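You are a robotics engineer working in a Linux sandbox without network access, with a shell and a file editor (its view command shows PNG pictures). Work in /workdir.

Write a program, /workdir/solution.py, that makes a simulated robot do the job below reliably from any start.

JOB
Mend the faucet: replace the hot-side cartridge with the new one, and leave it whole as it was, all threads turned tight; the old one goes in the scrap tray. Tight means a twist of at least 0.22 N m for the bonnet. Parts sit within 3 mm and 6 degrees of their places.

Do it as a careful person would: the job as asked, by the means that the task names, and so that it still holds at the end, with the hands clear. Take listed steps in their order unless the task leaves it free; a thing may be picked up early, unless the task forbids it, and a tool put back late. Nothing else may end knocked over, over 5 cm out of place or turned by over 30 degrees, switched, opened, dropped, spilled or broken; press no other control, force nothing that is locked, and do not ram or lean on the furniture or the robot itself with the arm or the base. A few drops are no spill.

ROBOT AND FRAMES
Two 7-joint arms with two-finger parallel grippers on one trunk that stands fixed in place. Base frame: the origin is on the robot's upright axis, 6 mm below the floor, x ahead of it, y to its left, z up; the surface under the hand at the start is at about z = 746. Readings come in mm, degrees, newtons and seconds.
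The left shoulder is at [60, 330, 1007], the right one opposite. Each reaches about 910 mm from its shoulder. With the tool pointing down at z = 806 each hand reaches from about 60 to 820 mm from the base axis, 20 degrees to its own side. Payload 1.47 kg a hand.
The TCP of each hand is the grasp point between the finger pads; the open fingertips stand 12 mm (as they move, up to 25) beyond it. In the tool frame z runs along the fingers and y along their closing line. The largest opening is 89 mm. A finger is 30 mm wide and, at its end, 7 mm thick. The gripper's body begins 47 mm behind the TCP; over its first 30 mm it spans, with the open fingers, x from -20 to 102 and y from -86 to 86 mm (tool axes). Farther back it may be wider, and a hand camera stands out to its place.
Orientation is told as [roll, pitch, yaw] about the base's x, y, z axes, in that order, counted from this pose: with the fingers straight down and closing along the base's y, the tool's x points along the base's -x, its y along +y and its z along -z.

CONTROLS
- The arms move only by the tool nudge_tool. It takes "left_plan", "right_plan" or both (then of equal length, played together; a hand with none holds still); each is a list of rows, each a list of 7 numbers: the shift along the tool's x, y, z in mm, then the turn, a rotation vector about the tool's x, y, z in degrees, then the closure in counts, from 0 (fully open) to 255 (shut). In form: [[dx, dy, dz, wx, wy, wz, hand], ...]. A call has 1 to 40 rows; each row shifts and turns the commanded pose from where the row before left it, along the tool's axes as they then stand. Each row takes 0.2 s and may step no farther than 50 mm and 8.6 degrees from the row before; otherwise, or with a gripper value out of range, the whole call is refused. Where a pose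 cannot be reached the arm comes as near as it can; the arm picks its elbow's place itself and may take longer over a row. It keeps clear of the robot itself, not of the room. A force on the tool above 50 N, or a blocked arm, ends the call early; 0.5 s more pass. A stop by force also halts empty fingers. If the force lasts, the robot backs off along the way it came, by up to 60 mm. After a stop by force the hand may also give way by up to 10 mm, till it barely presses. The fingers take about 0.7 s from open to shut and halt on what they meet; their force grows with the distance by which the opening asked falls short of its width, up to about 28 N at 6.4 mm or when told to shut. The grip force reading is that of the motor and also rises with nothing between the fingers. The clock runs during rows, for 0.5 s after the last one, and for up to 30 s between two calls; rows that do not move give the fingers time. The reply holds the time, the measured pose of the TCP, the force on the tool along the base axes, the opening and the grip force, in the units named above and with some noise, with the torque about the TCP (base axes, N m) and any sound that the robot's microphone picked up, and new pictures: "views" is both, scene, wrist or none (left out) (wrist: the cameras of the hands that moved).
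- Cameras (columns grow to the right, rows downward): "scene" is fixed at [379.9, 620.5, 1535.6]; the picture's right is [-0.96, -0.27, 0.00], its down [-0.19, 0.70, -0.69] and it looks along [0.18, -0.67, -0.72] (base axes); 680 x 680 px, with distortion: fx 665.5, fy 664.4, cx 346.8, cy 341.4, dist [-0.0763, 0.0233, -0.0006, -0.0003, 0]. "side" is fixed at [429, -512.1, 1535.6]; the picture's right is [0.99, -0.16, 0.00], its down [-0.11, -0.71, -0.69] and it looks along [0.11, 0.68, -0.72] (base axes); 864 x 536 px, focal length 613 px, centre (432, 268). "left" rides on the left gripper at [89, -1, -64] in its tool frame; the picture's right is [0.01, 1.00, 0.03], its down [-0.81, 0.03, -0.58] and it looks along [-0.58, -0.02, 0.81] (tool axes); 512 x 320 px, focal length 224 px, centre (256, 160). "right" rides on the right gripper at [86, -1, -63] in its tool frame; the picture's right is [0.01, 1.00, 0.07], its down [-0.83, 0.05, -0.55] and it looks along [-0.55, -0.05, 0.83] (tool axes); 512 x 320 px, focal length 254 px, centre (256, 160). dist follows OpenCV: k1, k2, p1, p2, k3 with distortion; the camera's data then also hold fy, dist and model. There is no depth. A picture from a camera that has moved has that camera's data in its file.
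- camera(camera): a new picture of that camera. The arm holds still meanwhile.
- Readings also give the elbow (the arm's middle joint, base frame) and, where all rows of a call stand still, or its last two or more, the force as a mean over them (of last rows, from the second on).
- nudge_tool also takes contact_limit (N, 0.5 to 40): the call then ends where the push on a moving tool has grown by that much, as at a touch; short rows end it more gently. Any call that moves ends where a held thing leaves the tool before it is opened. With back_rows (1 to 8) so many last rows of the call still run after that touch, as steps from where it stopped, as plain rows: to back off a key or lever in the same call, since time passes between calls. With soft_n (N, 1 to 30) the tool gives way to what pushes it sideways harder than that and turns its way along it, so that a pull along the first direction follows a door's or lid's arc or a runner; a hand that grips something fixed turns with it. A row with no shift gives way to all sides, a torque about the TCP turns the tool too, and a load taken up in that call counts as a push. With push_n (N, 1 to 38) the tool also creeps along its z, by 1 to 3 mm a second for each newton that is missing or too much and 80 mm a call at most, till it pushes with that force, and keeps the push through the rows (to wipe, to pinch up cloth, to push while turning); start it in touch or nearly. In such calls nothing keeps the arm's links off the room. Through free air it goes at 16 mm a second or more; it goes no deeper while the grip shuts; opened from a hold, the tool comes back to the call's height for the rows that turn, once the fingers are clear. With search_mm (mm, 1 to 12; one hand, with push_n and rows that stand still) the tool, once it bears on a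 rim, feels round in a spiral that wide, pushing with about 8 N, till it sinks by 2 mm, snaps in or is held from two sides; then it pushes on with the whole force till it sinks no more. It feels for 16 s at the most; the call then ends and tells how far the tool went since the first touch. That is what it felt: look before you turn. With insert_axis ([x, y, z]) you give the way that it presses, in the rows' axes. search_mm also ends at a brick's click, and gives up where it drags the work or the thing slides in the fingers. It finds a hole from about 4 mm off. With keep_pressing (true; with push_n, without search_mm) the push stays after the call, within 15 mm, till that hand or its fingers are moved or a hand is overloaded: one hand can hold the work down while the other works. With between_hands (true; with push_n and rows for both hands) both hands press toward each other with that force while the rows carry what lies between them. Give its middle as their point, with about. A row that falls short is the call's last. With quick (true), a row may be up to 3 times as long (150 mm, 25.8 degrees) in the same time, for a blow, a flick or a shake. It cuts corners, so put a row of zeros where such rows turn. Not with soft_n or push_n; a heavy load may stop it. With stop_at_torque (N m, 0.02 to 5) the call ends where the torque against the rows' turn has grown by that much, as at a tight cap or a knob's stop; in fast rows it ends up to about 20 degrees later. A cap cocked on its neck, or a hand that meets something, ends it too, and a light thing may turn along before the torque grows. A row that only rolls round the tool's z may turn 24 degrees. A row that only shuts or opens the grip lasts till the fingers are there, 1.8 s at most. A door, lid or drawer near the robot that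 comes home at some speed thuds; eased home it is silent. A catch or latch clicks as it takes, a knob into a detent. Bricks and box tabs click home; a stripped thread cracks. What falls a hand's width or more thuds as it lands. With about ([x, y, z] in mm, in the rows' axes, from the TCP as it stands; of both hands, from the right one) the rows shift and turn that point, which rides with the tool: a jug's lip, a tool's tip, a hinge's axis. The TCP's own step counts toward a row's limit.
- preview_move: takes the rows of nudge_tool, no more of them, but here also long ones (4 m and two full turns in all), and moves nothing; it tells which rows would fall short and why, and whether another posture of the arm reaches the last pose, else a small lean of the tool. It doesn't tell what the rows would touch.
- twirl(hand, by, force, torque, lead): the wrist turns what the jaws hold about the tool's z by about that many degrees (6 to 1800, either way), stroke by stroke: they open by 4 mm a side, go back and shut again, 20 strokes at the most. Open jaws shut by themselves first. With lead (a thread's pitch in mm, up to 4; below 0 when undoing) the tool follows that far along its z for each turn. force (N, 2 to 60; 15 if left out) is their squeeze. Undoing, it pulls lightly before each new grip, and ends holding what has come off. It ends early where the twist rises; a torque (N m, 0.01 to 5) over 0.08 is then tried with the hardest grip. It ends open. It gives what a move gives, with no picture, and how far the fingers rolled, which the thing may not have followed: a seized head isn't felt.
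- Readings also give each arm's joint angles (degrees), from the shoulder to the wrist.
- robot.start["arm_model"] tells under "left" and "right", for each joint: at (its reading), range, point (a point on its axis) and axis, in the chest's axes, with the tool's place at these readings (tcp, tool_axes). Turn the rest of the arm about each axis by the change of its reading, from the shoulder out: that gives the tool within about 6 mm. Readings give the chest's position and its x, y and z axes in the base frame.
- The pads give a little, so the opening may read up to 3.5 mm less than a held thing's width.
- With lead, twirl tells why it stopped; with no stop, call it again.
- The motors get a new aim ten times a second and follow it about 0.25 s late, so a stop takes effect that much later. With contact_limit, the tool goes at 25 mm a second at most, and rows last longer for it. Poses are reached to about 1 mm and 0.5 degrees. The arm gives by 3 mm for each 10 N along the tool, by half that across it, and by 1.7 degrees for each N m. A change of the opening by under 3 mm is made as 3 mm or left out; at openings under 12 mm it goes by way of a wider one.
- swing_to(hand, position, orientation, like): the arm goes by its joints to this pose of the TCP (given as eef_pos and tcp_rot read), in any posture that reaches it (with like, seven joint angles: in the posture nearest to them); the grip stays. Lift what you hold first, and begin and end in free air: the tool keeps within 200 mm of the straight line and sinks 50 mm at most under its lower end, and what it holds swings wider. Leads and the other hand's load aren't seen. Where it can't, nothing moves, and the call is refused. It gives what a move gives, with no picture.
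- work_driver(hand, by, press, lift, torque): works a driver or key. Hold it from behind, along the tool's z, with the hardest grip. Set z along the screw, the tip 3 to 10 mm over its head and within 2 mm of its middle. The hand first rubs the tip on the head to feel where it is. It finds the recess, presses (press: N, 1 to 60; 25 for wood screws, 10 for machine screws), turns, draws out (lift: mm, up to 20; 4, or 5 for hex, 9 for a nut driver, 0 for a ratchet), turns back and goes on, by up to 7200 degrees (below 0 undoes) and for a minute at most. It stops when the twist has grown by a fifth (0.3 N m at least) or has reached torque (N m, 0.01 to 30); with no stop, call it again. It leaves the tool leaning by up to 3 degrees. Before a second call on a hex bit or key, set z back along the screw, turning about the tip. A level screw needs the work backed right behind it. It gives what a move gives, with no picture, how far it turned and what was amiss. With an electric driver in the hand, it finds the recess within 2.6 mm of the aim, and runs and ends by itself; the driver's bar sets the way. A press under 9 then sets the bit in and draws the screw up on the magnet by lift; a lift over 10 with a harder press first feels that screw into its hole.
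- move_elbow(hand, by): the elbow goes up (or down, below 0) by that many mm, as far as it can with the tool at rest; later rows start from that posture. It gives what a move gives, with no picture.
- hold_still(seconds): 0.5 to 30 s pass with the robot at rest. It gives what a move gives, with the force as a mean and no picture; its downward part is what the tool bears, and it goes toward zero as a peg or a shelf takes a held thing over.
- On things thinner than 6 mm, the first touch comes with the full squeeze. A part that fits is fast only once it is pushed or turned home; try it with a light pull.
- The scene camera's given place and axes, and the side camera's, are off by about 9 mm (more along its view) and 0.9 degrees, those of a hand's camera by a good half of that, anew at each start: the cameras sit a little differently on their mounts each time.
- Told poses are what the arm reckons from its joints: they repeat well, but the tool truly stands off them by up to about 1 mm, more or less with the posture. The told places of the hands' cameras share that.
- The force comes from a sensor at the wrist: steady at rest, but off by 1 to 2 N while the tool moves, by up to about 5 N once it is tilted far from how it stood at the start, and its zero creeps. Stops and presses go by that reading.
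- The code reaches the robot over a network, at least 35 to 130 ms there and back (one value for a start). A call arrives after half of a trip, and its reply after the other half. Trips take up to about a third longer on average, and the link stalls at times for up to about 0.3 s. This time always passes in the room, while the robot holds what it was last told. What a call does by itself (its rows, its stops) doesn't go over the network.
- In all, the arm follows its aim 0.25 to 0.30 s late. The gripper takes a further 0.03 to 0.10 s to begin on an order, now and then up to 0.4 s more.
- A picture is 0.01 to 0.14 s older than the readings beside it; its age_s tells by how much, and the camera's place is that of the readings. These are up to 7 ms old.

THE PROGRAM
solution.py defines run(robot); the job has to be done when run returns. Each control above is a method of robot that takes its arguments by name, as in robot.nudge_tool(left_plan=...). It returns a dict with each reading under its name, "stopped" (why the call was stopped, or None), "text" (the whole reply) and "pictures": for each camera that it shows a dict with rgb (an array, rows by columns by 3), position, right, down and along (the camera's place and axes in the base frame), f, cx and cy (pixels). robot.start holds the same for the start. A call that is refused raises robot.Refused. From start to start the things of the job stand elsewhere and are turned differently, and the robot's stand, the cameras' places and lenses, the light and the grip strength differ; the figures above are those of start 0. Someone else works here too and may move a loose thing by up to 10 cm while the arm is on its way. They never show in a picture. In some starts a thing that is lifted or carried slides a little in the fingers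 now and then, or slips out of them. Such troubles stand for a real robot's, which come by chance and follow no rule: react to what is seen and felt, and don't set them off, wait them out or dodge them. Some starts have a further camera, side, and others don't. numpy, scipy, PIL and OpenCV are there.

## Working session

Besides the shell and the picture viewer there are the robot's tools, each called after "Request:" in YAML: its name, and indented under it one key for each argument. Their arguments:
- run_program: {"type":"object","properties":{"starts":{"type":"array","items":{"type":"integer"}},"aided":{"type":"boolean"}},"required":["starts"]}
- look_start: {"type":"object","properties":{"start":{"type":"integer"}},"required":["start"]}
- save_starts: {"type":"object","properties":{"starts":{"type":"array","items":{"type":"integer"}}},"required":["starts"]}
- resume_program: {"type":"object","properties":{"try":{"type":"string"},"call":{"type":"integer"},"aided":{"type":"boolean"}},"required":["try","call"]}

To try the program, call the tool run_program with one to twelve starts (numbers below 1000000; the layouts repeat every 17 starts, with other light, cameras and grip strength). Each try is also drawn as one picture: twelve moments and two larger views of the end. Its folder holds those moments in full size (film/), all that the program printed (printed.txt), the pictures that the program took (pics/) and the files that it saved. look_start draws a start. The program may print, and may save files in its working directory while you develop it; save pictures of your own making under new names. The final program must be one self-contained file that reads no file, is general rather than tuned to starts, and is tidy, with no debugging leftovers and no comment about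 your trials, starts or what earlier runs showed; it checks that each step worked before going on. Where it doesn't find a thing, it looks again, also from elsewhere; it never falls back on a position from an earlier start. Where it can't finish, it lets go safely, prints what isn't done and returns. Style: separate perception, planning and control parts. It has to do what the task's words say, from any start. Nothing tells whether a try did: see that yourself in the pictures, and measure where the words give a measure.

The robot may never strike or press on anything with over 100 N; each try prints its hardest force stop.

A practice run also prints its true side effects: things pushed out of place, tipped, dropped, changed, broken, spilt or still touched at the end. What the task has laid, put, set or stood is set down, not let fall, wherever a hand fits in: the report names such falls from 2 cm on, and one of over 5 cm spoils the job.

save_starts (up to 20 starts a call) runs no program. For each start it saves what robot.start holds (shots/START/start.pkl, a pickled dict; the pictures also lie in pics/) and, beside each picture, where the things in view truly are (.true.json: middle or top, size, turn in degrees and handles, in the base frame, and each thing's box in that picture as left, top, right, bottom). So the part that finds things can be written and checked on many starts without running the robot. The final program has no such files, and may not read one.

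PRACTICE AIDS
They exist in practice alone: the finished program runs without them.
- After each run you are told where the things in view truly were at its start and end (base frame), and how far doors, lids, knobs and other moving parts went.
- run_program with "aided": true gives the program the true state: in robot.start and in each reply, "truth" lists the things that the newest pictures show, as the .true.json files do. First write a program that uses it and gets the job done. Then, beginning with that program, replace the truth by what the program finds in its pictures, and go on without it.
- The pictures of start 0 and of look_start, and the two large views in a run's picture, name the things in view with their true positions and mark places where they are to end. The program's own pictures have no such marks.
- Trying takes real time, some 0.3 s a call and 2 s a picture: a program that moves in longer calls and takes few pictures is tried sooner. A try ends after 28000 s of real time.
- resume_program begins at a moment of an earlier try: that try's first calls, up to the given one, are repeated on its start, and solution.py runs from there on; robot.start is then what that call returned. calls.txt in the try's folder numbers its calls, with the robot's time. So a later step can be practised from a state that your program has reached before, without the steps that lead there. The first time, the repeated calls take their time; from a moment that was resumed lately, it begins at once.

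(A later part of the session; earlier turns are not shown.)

```bash
cd /workdir && ls && wc -l src/* && cat build.sh && cat src/a_geometry* src/b_models*
```

```text
build.sh
dev
lg.sh
mont.py
my
pics
runs
shots
solution.py
src
start0
tr.py
  113 src/a_geometry.py
  304 src/b_models.py
  417 src/c_perception.py
  238 src/d_planning.py
  144 src/e_control.py
  483 src/f_job.py
 1699 total
#!/bin/bash
# usage: build.sh [extra dev files]
cd /workdir; cat src/*.py "$@" > solution.py; python -c "import ast;ast.parse(open('/workdir/solution.py').read())"; wc -l solution.py
"""Replace the hot-side cartridge of a bridge faucet with a two-armed robot.

The file has five parts: geometry, perception, planning, control and the job itself.
Lengths are in mm, angles in degrees, and places in the robot's base frame.
"""
from contextlib import suppress
from dataclasses import dataclass, field, replace
from functools import cached_property, partial
from itertools import product
from operator import itemgetter

import cv2
import numpy as np
from scipy import ndimage
from scipy.linalg import eigvalsh
from scipy.optimize import least_squares
from scipy.spatial.transform import Rotation

# ======================================================================================
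# Geometry
# ======================================================================================

UP = np.array([0.0, 0.0, 1.0])
TOOL_DOWN = np.diag([-1.0, 1.0, -1.0])


class Trouble(Exception):
    """A step that could not be done. Its cost is taken from the patience for trying again."""
    cost = 3


class Mishap(Trouble):
    """Trouble that comes by chance, such as a part that slips or is moved."""
    cost = 1


def unit(vector):
    return vector / np.maximum(np.linalg.norm(vector, axis=-1, keepdims=True), 1e-9)


def turn(vector):
    """The rotation matrix of a rotation vector."""
    return cv2.Rodrigues(np.radians(vector, dtype=float))[0]


def turn_vector(matrix):
    return Rotation.from_matrix(matrix).as_rotvec(degrees=True)


def attitude(heading, tilt, spin=0.0):
    """The axes of a thing whose own z is tilted toward a heading."""
    return turn(UP * heading) @ turn([0, tilt, 0]) @ turn(UP * spin)


def swing(source, target):
    """The shortest rotation vector that takes one direction to another."""
    normal = np.cross(source, target)
    return unit(normal) * np.degrees(np.arctan2(np.linalg.norm(normal), source @ target))


def level(angle):
    """Horizontal unit vectors at the given bearings."""
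    angle = np.radians(angle)
    return np.stack([np.cos(angle), np.sin(angle), np.zeros_like(angle)], axis=-1)


def bearing(vector):
    return np.degrees(np.arctan2(vector[1], vector[0]))


def at_height(point, z):
    return np.array([point[0], point[1], z])


def apart(first, second):
    """Horizontal distance."""
    return np.linalg.norm((first - second)[..., :2], axis=-1)


@dataclass
class Pose:
    place: np.ndarray
    axes: np.ndarray = field(default_factory=lambda: np.eye(3))

    @property
    def z(self):
        return self.axes[:, 2]

    @property
    def tilt(self):
        return np.degrees(np.arccos(np.clip(self.axes[2, 2], -1, 1)))

    def apply(self, points):
        return np.asarray(points, float) @ self.axes.T + self.place

    def local(self, points):
        return (points - self.place) @ self.axes

    def inverse(self):
        return Pose(-self.place @ self.axes, self.axes.T)

    def shifted(self, shift):
        return Pose(self.place + shift, self.axes)

    def __matmul__(self, other):
        return Pose(self.apply(other.place), self.axes @ other.axes)


def tool_pose(place, yaw, lean=0.0):
    """Fingers down, turned by yaw; a positive lean about the closing line lifts the camera."""
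    return Pose(np.asarray(place, float), attitude(yaw, lean) @ TOOL_DOWN)


# ======================================================================================
# Models of the things. They are given for a faucet whose handles are 200 mm apart; the
# true size is measured.
# ======================================================================================

BENCH_Z = 746.0
HANDLE_SPACING = 200.0
CAP_HEIGHT = 170.0
CAP_RADIUS = 6.3
HANDLE_SEAT = 142.8
BONNET_SEAT = 103.0
THREAD_START = 108.7
CARTRIDGE_SEAT = 91.7
SOCKET_TOP = 115.3
STEM_TOP = 158.7
BLOCK_HALF = np.array([44.0, 157.0])
BLOCK_HEIGHT = 24.0
TRAY_HEIGHT = 22.0
TRAY_FLOOR = 4.0
LEAFLET_WIDTH = 420.0
LEAFLET_HEIGHT = 275.0
LEAFLET_SLOPE = 0.5
THREAD_PITCH = 2.2


def line(start, end, spacing):
    start, end = np.array(start, float), np.array(end, float)
    return np.linspace(start, end, int(np.linalg.norm((end - start)[:3]) / spacing) + 2)


class Lathe:
    """A solid of revolution. Profile rows: height, radius, whether that ring shows as a line."""

    def __init__(self, profile, scale, frame=None):
        profile = np.array(profile, float)
        self.z, self.r = profile[:, :2].T * scale
        self.marked = profile[:, 2] > 0
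        self.frame = frame or Pose(np.zeros(3))
        counts = (6 + 2.4 * self.r).astype(int)
        self.ring = np.repeat(np.arange(len(counts)), counts)
        self.out = level(np.concatenate([np.arange(n) * 360 / n for n in counts]))
        self.rings = self.out * self.r[self.ring, None] + UP * self.z[self.ring, None]

    def contains(self, points):
        local = self.frame.local(points)
        limit = np.interp(local[..., 2], self.z, self.r, left=0, right=0)
        return np.hypot(local[..., 0], local[..., 1]) < limit - 0.25

    def contour(self, eye):
        """Points and tangents of the outline and of the marked rings, as seen from eye."""
        eye = self.frame.local(eye)
        dz = np.diff(np.r_[self.z[0], self.z, self.z[-1]])
        dr = np.diff(np.r_[0, self.r, 0])
        sight = eye - self.rings
        radial = np.sum(sight * self.out, axis=1)
        below, above = (dz[i] * radial - dr[i] * sight[:, 2] > 0 for i in (self.ring, self.ring + 1))
        shown = (below != above) | (self.marked[self.ring] & below)
        points, tangents = [self.rings[shown]], [self.out[shown][:, [1, 0, 2]] * [-1, 1, 0]]
        for z, r, rise, flare in zip(self.z, self.r, dz[1:-1], dr[1:-1]):
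            cosine = (r + flare * (eye[2] - z) / max(rise, 1e-6)) / max(np.hypot(*eye[:2]), 1e-6)
            if rise < 1.5 or abs(cosine) >= 1:
                continue
            count = int(np.hypot(rise, flare) / 2.5) + 1
            share = (np.arange(count)[:, None] + 0.5) / count
            for out in level(bearing(eye) + np.degrees(np.arccos(cosine)) * np.array([-1, 1])):
                points.append(out * (r + share * flare) + UP * (z + share * rise))
                tangents.append(np.tile(unit(out * flare + UP * rise), (count, 1)))
        return self.frame.apply(np.vstack(points)), np.vstack(tangents) @ self.frame.axes.T


class Shape:
    """A turned part. Its frame stands at the middle of its foot, z along its axis.

    It looks the same again after a turn by period.
    """

    def __init__(self, lathes, period=1):
        self.lathes, self.period = lathes, period
        self.points = np.vstack([lathe.frame.apply(lathe.rings) for lathe in lathes])
        self.height = self.points[:, 2].max()
        self.middle = UP * self.height / 2
        self.box = np.array([[self.points.min(axis=0), self.points.max(axis=0)]])

    def contour(self, eye):
        points, tangents = map(np.vstack, zip(*(lathe.contour(eye) for lathe in self.lathes)))
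        probes = points[:, None] + unit(eye - points)[:, None] * np.geomspace(1, 55, 18)[:, None]
        hidden = np.any([lathe.contains(probes) for lathe in self.lathes], axis=(0, 2))
        return points[~hidden], tangents[~hidden]


class Rim:
    """A tray, known by its rim and the edge of its floor. Its frame lies on the bench, under its middle."""

    def __init__(self, length, width):
        self.half, self.period = np.array([length, width]) / 2, 180
        self.middle = UP * TRAY_HEIGHT
        x, y = self.half
        sides = [line([9 - x, s * y, 0], [x - 9, s * y, 0], 3) for s in (-1, 1)]
        sides += [line([s * x, 9 - y, 0], [s * x, y - 9, 0], 2) for s in (-1, 1)]
        foot = np.vstack(sides)
        self.rim, self.floor_edge = foot + self.middle, foot * [1 - 4.5 / x, 1 - 4.5 / y, 0] + UP * 5
        self.tangents = np.vstack([np.tile(unit(s[1] - s[0]), (len(s), 1)) for s in sides])
        self.points = np.vstack([self.rim, foot])

    def contour(self, eye):
        sight = eye - self.floor_edge
        shown = self.surrounds(self.floor_edge + sight * (self.rim - self.floor_edge)[:, 2:] / sight[:, 2:], 4)
        return np.vstack([self.rim, self.floor_edge[shown]]), np.vstack([self.tangents, self.tangents[shown]])

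    def surrounds(self, points, margin=0.0):
        return np.all(np.abs(points[..., :2]) < self.half - margin, axis=-1)


def resting(shape, axes, middle, floor):
    """The pose in which a shape, turned so, rests on a floor with its middle over a point."""
    place = middle - axes @ shape.middle
    return Pose(at_height(place, floor - (shape.points @ axes[2]).min()), axes)


@dataclass
class Pinch:
    """A spot at which a part can be taken, in the part's frame, and the ways to come at it.

    Turned by each of the yaws, the pads close along y on the point. The tool may lean about that line.
    """
    point: np.ndarray
    width: float
    yaws: range
    leans: tuple = (*range(-32, 33, 8), 45, 60)


@dataclass(eq=False)
class Thing:
    """Something that can be moved, and the pose in which it was last seen or left.

    rests lists the (tilt, spin) pairs in which it can lie. The pinches are in order of choice;
    the spare ones serve when it has fallen over.
    lift is how far a part has to rise to be well clear of its seat. tint is 1 if it has to look
    like brass and -1 if it has to look grey; sure is the score from which a match is believed.
    sizes lists the shapes to choose from for a thing whose size does not go with the faucet's.
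    """
    name: str
    shape: object
    rests: tuple = ((0, 0),)
    pinches: tuple = ()
    spare_pinches: tuple = ()
    lift: float = 50.0
    tint: int = 0
    sure: float = 0.3
    slides_out: bool = False
    sizes: tuple = ()
    pose: Pose = None
    seat: Pose = None
    mounted: bool = False

    @property
    def middle(self):
        return self.pose.apply(self.shape.middle)

    @property
    def balls(self):
        points = self.pose.apply(self.shape.points[::2])
        return np.c_[points, np.full(len(points), 2.0)]

    def attitudes(self):
        """The ways in which it can be turned while at rest."""
        return [attitude(heading, tilt, spin) for tilt, spin in self.rests
                for heading in (range(0, 360, 15) if tilt % 180 else range(0, self.shape.period, 10))]


def cartridge(name, scale, tint):
    body = Lathe([(0, 10.6, 1), (14, 10.7, 0), (27, 10.8, 0), (34, 10.6, 1), (34, 4, 1), (50, 4, 0),
                  (66, 4, 0), (67, 3, 0)], scale)
    stem = Pinch(UP * (34 * scale + 30), 8 * scale, range(0, 180, 15))
    stem_end = Pinch(UP * (67 * scale + 10), 8 * scale, range(0, 180, 4), tuple(range(-35, 36, 2)))
    waist = Pinch(UP * 23 * scale, 21.5 * scale, range(1))
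    return Thing(name, Shape([body]), ((0, 0), (90, 0)), (stem, stem_end), (waist,),
                 tint=tint, slides_out=True)


def bonnet(scale):
    body = Lathe([(0, 16, 1), (0, 21, 1), (19, 21, 0), (24.5, 20, 1), (29.5, 10.3, 1), (35.2, 8.7, 1),
                  (35.2, 4.6, 1)], scale)
    wall = Pinch(UP * 12 * scale, 41 * scale, range(0, 180, 15))
    return Thing("bonnet", Shape([body]), ((0, 0), (90, 0), (137, 0), (180, 0)), (wall,), (wall,), lift=85)


def handle(scale):
    hub = Lathe([(0, 4.5, 1), (0, 9.8, 1), (5, 9.6, 0), (14, 7.2, 0), (22, 10.6, 0), (23.5, 10.6, 1),
                 (26.6, 8.6, 0), (27.2, CAP_RADIUS, 1)], scale)
    spoke = [(6, 3.7, 0), (19.5, 3.1, 0), (21.8, 5.3, 0), (26, 5.4, 0), (28.5, 3, 0)]
    spokes = [Lathe(spoke, scale, Pose(UP * 18 * scale, attitude(yaw, 90))) for yaw in range(0, 360, 90)]
    opposite = Pinch(UP * 18 * scale, 56 * scale, range(0, 180, 90))
    adjacent = Pinch(np.array([17, 0, 18]) * scale, 45 * scale, range(45, 360, 90))
    rests = (0, 0), (39, 0), (42, 22), (51, 45), (42, 68), (180, 0)
    return Thing("handle", Shape([hub] + spokes, period=90), rests, (opposite,), (opposite, adjacent), lift=45)


def scrap_tray():
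    sizes = tuple(Rim(length, width) for length in (106, 114, 122, 130) for width in (81, 88, 95))
    return Thing("scrap tray", Rim(118, 88), tint=-1, sure=0.38, sizes=sizes)


class Faucet:
    """The fixed body of the faucet, placed by the caps of its two handles.

    Its frame lies on the bench between the pillars, with x pointing away from the spout.
    """

    def __init__(self, hot, cold):
        self.hot, self.cold = self.caps = np.array([hot, cold])
        self.scale = apart(hot, cold) / HANDLE_SPACING
        self.bench = (hot[2] + cold[2]) / 2 - CAP_HEIGHT * self.scale
        self.yaw = bearing(hot - cold) % 180 - 90
        self.frame = Pose(at_height((hot + cold) / 2, self.bench), turn(UP * self.yaw))
        self.block_top = self.bench + BLOCK_HEIGHT * self.scale
        cold_y = 100 * np.sign(self.frame.local(cold)[1])
        chains = [[(0, -100, 85, 10), (0, 100, 85, 10)], [(0, 0, 85, 19), (0, 0, 116, 17)],
                  [(0, 0, 113, 10), (-42, 0, 117, 10), (-86, 0, 138, 10), (-112, 0, 141, 11),
                   (-136, 0, 126, 11), (-140, 0, 102, 13)],
                  [(0, cold_y, 112, 22), (0, cold_y, 122, 22), (0, cold_y, 140, 11), (0, cold_y, 164, 12)],
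                  [(-24, cold_y, 161, 6), (24, cold_y, 161, 6)],
                  [(0, cold_y - 24, 161, 6), (0, cold_y + 24, 161, 6)]]
        chains += [[(0, y, 20, 28), (0, y, 45, 15), (0, y, 80, 20), (0, y, 96, 20)] for y in (-100, 100)]
        balls = np.vstack([line(a, b, 5) for chain in chains for a, b in zip(chain, chain[1:])])
        self.balls = np.c_[self.frame.apply(balls[:, :3] * self.scale), balls[:, 3] * self.scale]
        ring = np.c_[BLOCK_HALF * [(1, 1), (1, -1), (-1, -1), (-1, 1), (1, 1)], np.full(5, BLOCK_HEIGHT)]
        edge = self.frame.apply(np.vstack([line(a, b, 6) for a, b in zip(ring, ring[1:])]) * self.scale)
        self.block_edge = np.c_[edge, np.zeros(len(edge))]

    def on_axis(self, height):
        """The point on the hot side's axis at a height of the model."""
        return at_height(self.hot, self.bench + height * self.scale)

    def off_block(self, points):
        """How far points lie outside the block's footprint."""
        return (np.abs(self.frame.local(points)[..., :2]) - BLOCK_HALF * self.scale).max(axis=-1)


def fingertip(opening):
    """How far the fingertips stand beyond the TCP."""
    return 24.5 - 12.5 * (max(opening, 0) / 89) ** 2.3


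def finger_boxes(opening):
    """Boxes (low corner, high corner) in the tool frame that hold the fingers and their links."""
    tip, gap = fingertip(opening), opening / 2
    one = np.array([[(-15, gap, tip - 12), (15, gap + 7, tip)],
                    [(-15, gap, tip - 50), (15, gap + 14, tip - 10)],
                    [(-15, gap - 2, tip - 65), (15, gap + 28, tip - 42)],
                    [(-8, 0.5 * gap, tip - 100), (8, 52 + 0.8 * gap, tip - 60)]])
    return np.vstack([one, np.sort(one * [1, -1, 1], axis=1)])


BODY_BOXES = np.array([[(-28, -52, -85), (28, 52, -47)],
                       [(-33, -52, -120), (33, 52, -85)],
                       [(-39, -53, -200), (39, 53, -120)],
                       [(-60, -46, -124), (-30, 46, -81)],
                       [(70, -20, -104), (118, 20, -55)],
                       [(30, -8, -130), (85, 8, -82)],
                       [(-55, -55, -300), (55, 55, -195)]], float)


def corners(boxes):
    choice = np.indices((2, 2, 2)).reshape(3, -1).T
    return np.where(choice, boxes[:, 1:], boxes[:, :1])


class Room:
    """What stands on the bench: it hides things from the cameras and is in the hands' way."""

    def __init__(self, faucet, leaflet, things):
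        self.faucet, self.leaflet = faucet, leaflet
        self.trays = [thing for thing in things if isinstance(thing.shape, Rim)]
        self.levels = faucet.bench, faucet.bench + TRAY_FLOOR, faucet.block_top
        self.balls = np.vstack([faucet.balls] + [thing.balls for thing in things])
        self.solids = np.vstack([self.balls, faucet.block_edge])

    def floor(self, points):
        """The level under some points: the bench, the tray's floor or the faucet's block."""
        in_tray = np.any([tray.shape.surrounds(tray.pose.local(points)) for tray in self.trays], axis=0)
        return np.take(self.levels, np.where(self.faucet.off_block(points) < 0, 2, in_tray))

    def gap(self, pose, boxes):
        """The least distance from some boxes to the faucet, the things and the leaflet."""
        local = pose.local(self.solids[:, :3])[:, None]
        outside = np.maximum(np.maximum(boxes[:, 0] - local, local - boxes[:, 1]), 0)
        x, _, z = self.leaflet.local(pose.apply(corners(boxes))).T
        return min((np.linalg.norm(outside, axis=2) - self.solids[:, 3:]).min(),
                   np.maximum(0.9 * (LEAFLET_SLOPE * z - x), z - LEAFLET_HEIGHT).min())

    def off_floor(self, pose, boxes, least):
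        points = pose.apply(corners(boxes))
        return np.all(points[..., 2] > self.floor(points) + least)

    def clearance(self, pose, opening, hold=None):
        """The gap around a hand and what it holds; zero where the hand would meet the floor."""
        fingers = finger_boxes(opening)
        if not (self.off_floor(pose, fingers, 0.5) and self.off_floor(pose, BODY_BOXES, 4)):
            return 0.0
        gap = self.gap(pose, np.vstack([fingers, BODY_BOXES]))
        return min(gap, self.gap(pose @ hold.pose, hold.part.shape.box)) if hold else gap
```

```bash
cd /workdir && cat src/c_perception*
```

```text
# ======================================================================================
# Perception
# ======================================================================================

EDGE_BINS = 16
BRASS_THRESHOLD = 0.42
NO_BALLS = np.zeros((0, 4))


def sample(image, pixels):
    """Bilinear values of an image at (column, row) positions; zero outside it."""
    flat = np.clip(pixels, -9, 9999).reshape(len(pixels), -1, 2).astype(np.float32)
    return cv2.remap(image, flat, None, cv2.INTER_LINEAR).reshape(pixels.shape[:-1] + image.shape[2:])


class View:
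    """A picture with its camera. For a hand camera, tool and opening tell where the fingers are."""

    def __init__(self, picture, tool=None, opening=0.0):
        self.rgb = picture["rgb"]
        self.size = np.array(self.rgb.shape[1::-1])
        axes = np.array([picture[key] for key in ("right", "down", "along")], float).T
        self.told = self.camera = Pose(np.array(picture["position"], float), axes)
        self.focal = np.array([picture["f"], picture.get("fy", picture["f"])])
        self.centre = np.array([picture["cx"], picture["cy"]]) - 0.5
        self.bend = np.array(picture.get("dist", (0, 0))[:2], float)
        self.tool, self.opening = tool, opening

    def correct(self, mount):
        """Take the camera's error on its mount into account."""
        self.camera = self.told @ mount
        return self

    @cached_property
    def halved(self):
        """The same view with half as many pixels each way."""
        picture = dict(zip(("right", "down", "along"), self.camera.axes.T), position=self.camera.place,
                       **dict(zip(("f", "fy", "cx", "cy"), np.r_[self.focal, self.centre + 1] / 2)),
                       rgb=cv2.pyrDown(self.rgb), dist=self.bend)
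        return View(picture, self.tool, self.opening)

    def _stretch(self, flat):
        square = np.minimum(np.sum(flat ** 2, axis=-1, keepdims=True), 2.5)
        return 1 + square * (self.bend[0] + square * self.bend[1])

    def project(self, points):
        local = self.camera.local(points)
        flat = local[..., :2] / np.maximum(local[..., 2:], 1.0)
        return flat * self._stretch(flat) * self.focal + self.centre

    def ray(self, pixels):
        flat = seen = (np.asarray(pixels) - self.centre) / self.focal
        for _ in range(4):
            flat = seen / self._stretch(flat)
        return unit(np.concatenate([flat, np.ones_like(flat[..., :1])], axis=-1) @ self.camera.axes.T)

    def on_level(self, pixels, z):
        """Where the rays through pixels meet the level z."""
        rays = self.ray(pixels)
        return self.camera.place + rays * (z - self.camera.place[2]) / np.minimum(rays[..., 2:], -1e-3)

    def pixel_size(self, points):
        return np.maximum(self.camera.local(points)[..., 2], 1.0) / self.focal[0]

    @cached_property
    def log(self):
        return np.log(cv2.GaussianBlur(self.rgb.astype(np.float32), (0, 0), 0.7) + 20)

    @cached_property
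    def clear(self):
        """One where the picture shows the room, zero where it shows the fingers."""
        mask = np.zeros(self.rgb.shape[:2], np.uint8)
        mask[2:-2, 2:-2] = 1
        if self.tool is not None:
            for box in corners(finger_boxes(self.opening)):
                outline = cv2.convexHull(self.project(self.tool.apply(box)).astype(np.int32))
                cv2.fillConvexPoly(mask, outline, 0)
        return cv2.erode(mask, np.ones((7, 7), np.uint8)).astype(np.float32)

    def clear_of(self, balls):
        """The same mask with some balls (x, y, z, radius) taken out as well."""
        mask = self.clear.copy()
        sight = unit(balls[:, :3] - self.camera.place)
        side = unit(np.cross(sight, self.camera.axes[:, 1]))
        cosine, sine = level(np.arange(0, 360, 30.0)).T[:2, :, None]
        for ball, a, b in zip(balls, side, np.cross(sight, side)):
            if self.camera.local(ball[:3])[2] > 1.5 * ball[3]:
                outline = self.project(ball[:3] + (ball[3] + 2) * (cosine * a + sine * b))
                cv2.fillConvexPoly(mask, np.round(outline).astype(np.int32), 0)
        return mask

    @cached_property
    def tensor(self):
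        """The products xx, xy and yy of the colour gradient."""
        gx, gy = (cv2.Scharr(self.log, cv2.CV_32F, *order) / 32 for order in ((1, 0), (0, 1)))
        return np.dstack([np.sum(a * b, axis=2) for a, b in ((gx, gx), (gx, gy), (gy, gy))])

    @cached_property
    def grain(self):
        """The squared gradient that noise and the bench's grain stay under."""
        return max(5 * np.median(self.tensor[..., 0] + self.tensor[..., 2]), 0.05 ** 2)

    def edge_match(self, tensor, normals):
        """The gradient across the normals, and from 0 to 1 how much it is like an edge there."""
        x, y = normals[..., 0], normals[..., 1]
        across = np.maximum(tensor[..., 0] * x * x + 2 * tensor[..., 1] * x * y + tensor[..., 2] * y * y, 0)
        total = tensor[..., 0] + tensor[..., 2]
        return np.sqrt(across), np.maximum(3 * across - 2 * total, 0) / (total + self.grain)

    @cached_property
    def edge_maps(self):
        normals = level(np.arange(EDGE_BINS) * 180 / EDGE_BINS).astype(np.float32)
        return np.array([cv2.GaussianBlur(self.edge_match(self.tensor, n)[1], (0, 0), 1.0) for n in normals])

    def contour(self, shape, pose):
        """A shape's contour: its points, their pixels and their normals in the picture."""
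        points, tangents = shape.contour(pose.local(self.camera.place))
        pixels = self.project(pose.apply(points))
        along = unit(self.project(pose.apply(points + 0.1 * tangents)) - pixels)
        return points, pixels, along[:, ::-1] * [1, -1]

    def sees(self, points, balls):
        """Which points are in the picture and hidden neither by the fingers nor by the balls."""
        return (sample(self.clear, self.project(points)) > 0.5) & in_sight(self.camera.place, points, balls)


def in_sight(eye, points, balls):
    offsets = balls[:, :3] - eye
    along = unit(points - eye) @ offsets.T
    hit = np.sum(offsets ** 2, axis=1) - along ** 2 < balls[:, 3] ** 2
    return ~np.any(hit & (along > 0) & (along < np.linalg.norm(points - eye, axis=1)[:, None]), axis=1)


def peak_offsets(values, weights, offsets):
    """For each row of values, the offset of its weightiest local maximum, and its column."""
    inner = values[:, 1:-1]
    peaks = (inner >= values[:, :-2]) & (inner > values[:, 2:])
    best = np.argmax(np.where(peaks, weights[:, 1:-1], -1), axis=1) + 1
    rows = np.arange(len(values))
    before, top, after = (values[rows, best + step] for step in (-1, 0, 1))
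    fraction = np.clip((after - before) / np.maximum(4 * top - 2 * before - 2 * after, 1e-9), -1, 1)
    return offsets[best] + fraction * (offsets[1] - offsets[0]), best


# ---- The handles' caps, and the hand cameras' places ----------------------------------

HOT, COLD = 0, 1


def cap_likeness(view, side, pixels, z):
    """How much the picture looks like a red or blue disc in a white ring, lying at level z."""
    ring = level(np.arange(0, 360, 30.0)) * CAP_RADIUS
    spots = view.on_level(pixels, z)[:, None]
    disc, rim = (sample(view.log, view.project(spots + band))
                 for band in (0.5 * ring, 1.25 * ring - 1.5 * UP))
    tint = np.array([1, -1.4, 0.4] if side == HOT else [-1, 0, 1])
    whiter = rim.min(axis=2) - disc.min(axis=2)
    tinted = disc @ tint - rim @ tint
    neutral = np.ptp(rim, axis=2).mean(axis=1) < 0.5
    return np.percentile(np.minimum(whiter, tinted), 12, axis=1) * neutral


def cap_candidates(view, side, z):
    """Places on the level z where the picture may show a cap, with their likeness, best first."""
    tint = view.log @ np.float32([1, -1.4, 0.4] if side == HOT else [-1, 0, 1])
    tint = cv2.morphologyEx(tint, cv2.MORPH_TOPHAT, np.ones((45, 45), np.uint8))
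    pixels = np.argwhere(tint * view.clear > max(0.15, np.percentile(tint, 88)))[:, ::-1]
    found = []
    if len(pixels):
        likeness, spots = cap_likeness(view, side, pixels, z), view.on_level(pixels, z)
        while likeness.max() > 0.2 and len(found) < 6:
            found.append((spots[likeness.argmax()], likeness.max()))
            likeness[apart(spots, found[-1][0]) < 20] = 0
    return found


def find_caps(views, z):
    """The likeliest pair of a red and a blue cap, taken to lie at level z, or None."""
    reds, blues = ([found for view in views for found in cap_candidates(view, side, z)] for side in (HOT, COLD))
    pairs = [(a * b, np.array([hot, cold])) for hot, a in reds for cold, b in blues
             if 0.75 < apart(hot, cold) / HANDLE_SPACING < 1.4]
    return max(pairs, key=lambda pair: pair[0])[1] if pairs else None


def cap_pixel(view, side, near):
    """The pixel of a cap's exact middle, or None where no whole cap shows near that point."""
    spots = [spot for spot, _ in cap_candidates(view, side, near[2]) if apart(spot, near) < 60]
    if not spots:
        return None
    spot, radius = spots[0], CAP_RADIUS
    out = level(np.arange(0, 360, 7.5))
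    paleness = np.exp(view.log[..., 1 if side == HOT else 0])
    for span in (3.0, 1.5):
        radii = radius + np.linspace(-span, span, 25)
        pixels = view.project(spot + out[:, None] * radii[:, None])
        slope = ndimage.gaussian_filter1d(sample(paleness, pixels), 2, axis=1, order=1, mode="nearest")
        edge, _ = peak_offsets(slope, slope, radii)
        circle = least_squares(lambda x: out[:, :2] @ x[:2] + x[2] - edge, [0, 0, radius],
                               loss="cauchy", f_scale=0.2)
        spot, radius = spot + [*circle.x[:2], 0], circle.x[2]
    roughness = np.percentile(np.abs(circle.fun), 80)
    is_round = roughness < 0.15 + 0.3 * view.pixel_size(spot) and 0.65 < radius / CAP_RADIUS < 1.35
    return view.project(spot) if is_round and sample(view.clear, pixels).mean() > 0.9 else None


def adjust(sightings, caps, caps_doubt):
    """The caps' places and the camera's mount error that explain (view, side, pixel) sightings."""
    def unpack(x):
        return caps + x[6:].reshape(2, 3), Pose(x[:3], turn(x[3:6]))

    def misses(x):
        places, mount = unpack(x)
        seen = [(view.correct(mount).project(places[side]) - pixel) * view.pixel_size(places[side]) / 0.25
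                for view, side, pixel in sightings]
        seen = np.arcsinh(np.ravel(seen) / 2) * 2
        return np.r_[seen, x[:3] / 4, x[3:6] / 0.5, x[6:] / caps_doubt, (places[0, 2] - places[1, 2]) / 0.4]

    solution = least_squares(misses, np.zeros(12))
    return *unpack(solution.x), 0.25 * np.sqrt(np.mean(solution.fun[:2 * len(sightings)] ** 2))


# ---- Loose things, found by their contours --------------------------------------------

@dataclass
class Match:
    shape: object
    pose: Pose
    score: float = 0.0

    @property
    def middle(self):
        return self.pose.apply(self.shape.middle)


def scan(view, thing, floor, wanted, balls):
    """The best rough matches in one view for a thing that rests on a floor.

    wanted tells for points whether to search there; what the balls cover is left out.
    """
    tile, pad = 64, 200
    mask = view.clear_of(balls)
    maps = np.pad(view.edge_maps * mask + 0.2 * (1 - mask), ((0, 0), (pad, pad), (pad, pad)),
                  constant_values=0.2)
    busy = cv2.dilate(cv2.blur(view.edge_maps.max(axis=0) * mask, (5, 5)), np.ones((tile, tile), np.uint8))
    shifts = np.mgrid[0:tile, 0:tile].reshape(2, -1).T - tile // 2
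    shifts = shifts[shifts.sum(axis=1) % 2 == 0]
    stride = np.array([1, maps.shape[2]])
    shape, matches = thing.shape, []
    rests = [resting(shape, axes, np.zeros(3), floor) for axes in thing.attitudes()]
    for centre in np.mgrid[tile // 2:view.size[0]:tile, tile // 2:view.size[1]:tile].reshape(2, -1).T:
        tried = shifts[wanted(view.on_level(centre + shifts, floor + 15))]
        if not len(tried) or sample(busy, centre[None])[0] < 0.4:
            continue
        for rest in rests:
            middle = rest.apply(shape.middle)
            _, pixels, normals = view.contour(shape, rest.shifted(view.on_level(centre, middle[2]) - middle))
            if np.abs(pixels - centre).max() > pad - tile:
                continue
            bins = np.round(bearing(normals.T) * EDGE_BINS / 180).astype(int) % EDGE_BINS
            cells = bins * maps[0].size + (np.round(pixels).astype(int) + pad) @ stride
            scores = maps.ravel()[cells[:, None] + tried @ stride].mean(axis=0)
            best = view.on_level(centre + tried[scores.argmax()], middle[2])
            matches.append(Match(shape, rest.shifted(best - middle), scores.max()))
    return distinct(matches, 14, alike=4)


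def distinct(matches, count, alike=1):
    """The best matches, with at most so many alike ones at one spot."""
    kept = []
    for match in sorted(matches, key=lambda m: -m.score):
        if len(kept) < count and sum(apart(match.middle, other.middle) < 25 for other in kept) < alike:
            kept.append(match)
    return kept


def edge_offsets(view, shape, pose, balls, span):
    """For the visible contour: points, normals, pixels to the nearest edge, its quality; share seen."""
    points, pixels, normals = view.contour(shape, pose)
    offsets = np.arange(-span, span + 0.1, 0.5)
    tensor = sample(view.tensor, pixels[:, None] + normals[:, None] * offsets[:, None])
    strength, likeness = view.edge_match(tensor, normals[:, None])
    weights = likeness * np.sqrt(strength) * np.exp(-(offsets / span) ** 2)
    miss, column = peak_offsets(strength, weights, offsets)
    quality = likeness[np.arange(len(miss)), column] * (np.abs(miss) < span - 0.4)
    seen = view.sees(pose.apply(points), balls)
    return pose.apply(points)[seen], normals[seen], miss[seen], quality[seen], seen.mean()


def refine(shape, guess, views, balls, doubt, spans=(4, 3, 2, 2)):
    """Fit a shape's pose to the edges in some views.

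    doubt is how far the guess may be off along and about the base's axes.
    """
    pivot = guess.apply(shape.middle)
    prior = np.diag(1 / np.square(doubt, dtype=float))
    change, pose = np.zeros(6), guess
    for span in spans:
        normal, pull = prior.copy(), -prior @ change
        for view in views:
            points, normals, miss, quality, _ = edge_offsets(view, shape, pose, balls, span)
            arms = points - pose.apply(shape.middle)
            motions = list(np.eye(3)) + [np.cross(np.radians(axis), arms) for axis in np.eye(3)]
            pixels = view.project(points)
            slopes = np.array([np.sum((view.project(points + m) - pixels) * normals, axis=1) for m in motions])
            weights = 0.3 * quality / (1 + (3 * miss / span) ** 2)
            normal += (slopes * weights) @ slopes.T
            pull += slopes @ (weights * miss)
        change += np.linalg.solve(normal, pull)
        turned = turn(change[3:]) @ guess.axes
        pose = Pose(pivot + change[:3] - turned @ shape.middle, turned)
    return Match(shape, pose, support(shape, pose, views, balls))


def support(shape, pose, views, balls):
    """From 0 to 1, how much of a shape's visible contour lies on edges, in its weakest direction."""
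    agreed = shown = 0.0
    for view in views:
        _, normals, miss, quality, share = edge_offsets(view, shape, pose, balls, 3)
        if share > 0.15:
            slack = max(1.2, 0.8 / view.pixel_size(pose.place))
            on_edge = quality * np.exp(-0.5 * (miss / slack) ** 2)
            agreed += share * eigvalsh(normals.T * on_edge @ normals, normals.T @ normals + np.eye(2))[0]
            shown += share
    return agreed / max(shown, 0.4)


def brassiness(views, match, balls):
    """How much redder than blue a thing looks about its axis: high for brass, low for grey."""
    axis = line(UP * 4, 1.3 * match.shape.middle, 3)
    points = match.pose.apply(np.vstack([axis + 6 * out for out in level(np.arange(0, 360, 72.0))]))
    colours = np.vstack([sample(view.log, view.project(points))[view.sees(points, balls)] for view in views])
    return np.median(colours[:, 0] - colours[:, 2]) if len(colours) else 0.0


def fit_resting(shape, guess, views, balls):
    """Fit a thing that stands or lies near a guess."""
    rocking = 8 if shape.period > 1 and guess.tilt > 10 else 0.01
    doubt = [8, 8, 0.2 + rocking / 4, rocking, rocking, 10]
    return best_of(refine(shape, guess, views, balls, doubt, spans) for spans in ((3, 3, 2), (7, 5, 4, 3, 2)))


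def best_of(matches):
    return max(matches, key=lambda match: match.score)


def polish(thing, guess, views, balls):
    """The best fit among several that begin around a guess, and among a thing's sizes."""
    steps = np.vstack([np.zeros(3), 4 * level(np.arange(0, 360, 72.0))])
    return best_of(fit_resting(shape, guess.shifted(step), views, balls)
                   for shape, step in product(thing.sizes or [thing.shape], steps))


def find_resting(thing, views, room, wanted, near=False):
    """Matches for a loose thing where it is wanted, fitted to all the views, best first.

    Views from near by are also scanned at half their size.
    """
    scanned = views + [view.halved for view in views if near]
    rough = [match for view in scanned for z in room.levels for match in
             scan(view, thing, z, lambda points: wanted(points) & (room.floor(points) == z), room.balls)]
    fits = [fit_resting(thing.shape, match.pose, views, room.balls) for match in distinct(rough, 30, alike=8)]
    fits = [polish(thing, fit.pose, views, room.balls) for fit in distinct(fits, 2 if near else 5)]
    for fit in fits:
        fit.score -= np.clip(1.5 * thing.tint * (BRASS_THRESHOLD - brassiness(views, fit, room.balls)), 0, 0.3)
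    return distinct(fits, 3)


def fit_on_axis(part, views, room, rises):
    """Fit a part on the faucet's axis, about so far above its seat and turned any way."""
    guesses = [Pose(part.seat.place + UP * rise, turn(UP * yaw) @ part.seat.axes)
               for rise in rises for yaw in range(-(part.shape.period // 2), part.shape.period // 2 + 1, 9)]
    return best_of(refine(part.shape, guess, views, room.balls, [0.2, 0.2, 1.5, 0.01, 0.01, 8], (4, 3, 2))
                   for guess in guesses)


def fit_in_hand(view, shape, expected):
    """Where a held part is now; it may have slid down between the fingers."""
    fits = [refine(shape, expected.shifted(-UP * slide), [view], NO_BALLS, [0.15, 0.15, 2, 0.01, 0.01, 0.01], (3, 2))
            for slide in range(-3, 20, 3)]
    return max(fits, key=lambda fit: fit.score - 0.002 * abs(fit.pose.place - expected.place)[2])


# ---- The bench and the leaflet --------------------------------------------------------

def bare_spots(views, faucet, radius):
    """Points of the bench around which the views show nothing but bare wood."""
    cell = 4
    x, y = np.mgrid[-420:120:cell, -560:560:cell]
    grid = faucet.frame.place + np.dstack([x, y, np.zeros_like(x)])
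    bare = np.zeros(x.shape, bool)
    disc = cv2.getStructuringElement(cv2.MORPH_ELLIPSE, (2 * radius // cell + 1,) * 2)
    for view in views:
        detail = np.linalg.norm(view.log - cv2.GaussianBlur(view.log, (0, 0), 2.0), axis=2)
        plain = (cv2.blur(detail, (3, 3)) < 0.04 + 2 * np.median(detail)) * view.clear
        plain = cv2.erode(plain, np.ones((3, 3), np.uint8))
        bare |= cv2.erode((sample(plain, view.project(grid)) > 0.5).astype(np.uint8), disc) > 0
    return grid[::5, ::5][bare[::5, ::5]]


def find_leaflet(views, faucet):
    """The frame of the leaflet's lower edge behind the faucet, x pointing into the leaflet."""
    depths, widths = np.arange(55.0, 300, 1.5), np.arange(-460.0, 460, 10)
    best, found = 0.0, None
    for slant in np.arange(-26, 26.1, 0.5):
        frame = faucet.frame @ Pose(np.zeros(3), turn(UP * slant))
        grid = frame.apply(np.dstack([*np.meshgrid(depths, widths), np.zeros((len(widths), len(depths)))]))
        steps = 0
        for view in views:
            pixels = view.project(grid)
            paler = np.gradient(sample(view.log, pixels)[..., 2], axis=1)
            steps = steps + np.tanh(paler / 0.06) * sample(view.clear, pixels)
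        steps = ndimage.uniform_filter1d(steps, int(LEAFLET_WIDTH / 10), axis=0, mode="constant")
        if steps.max() > best:
            best, found = steps.max(), Pose(grid.reshape(-1, 3)[steps.argmax()], frame.axes)
    return found if best > 0.5 else faucet.frame @ Pose(np.array([120.0, 0, 0]))
```

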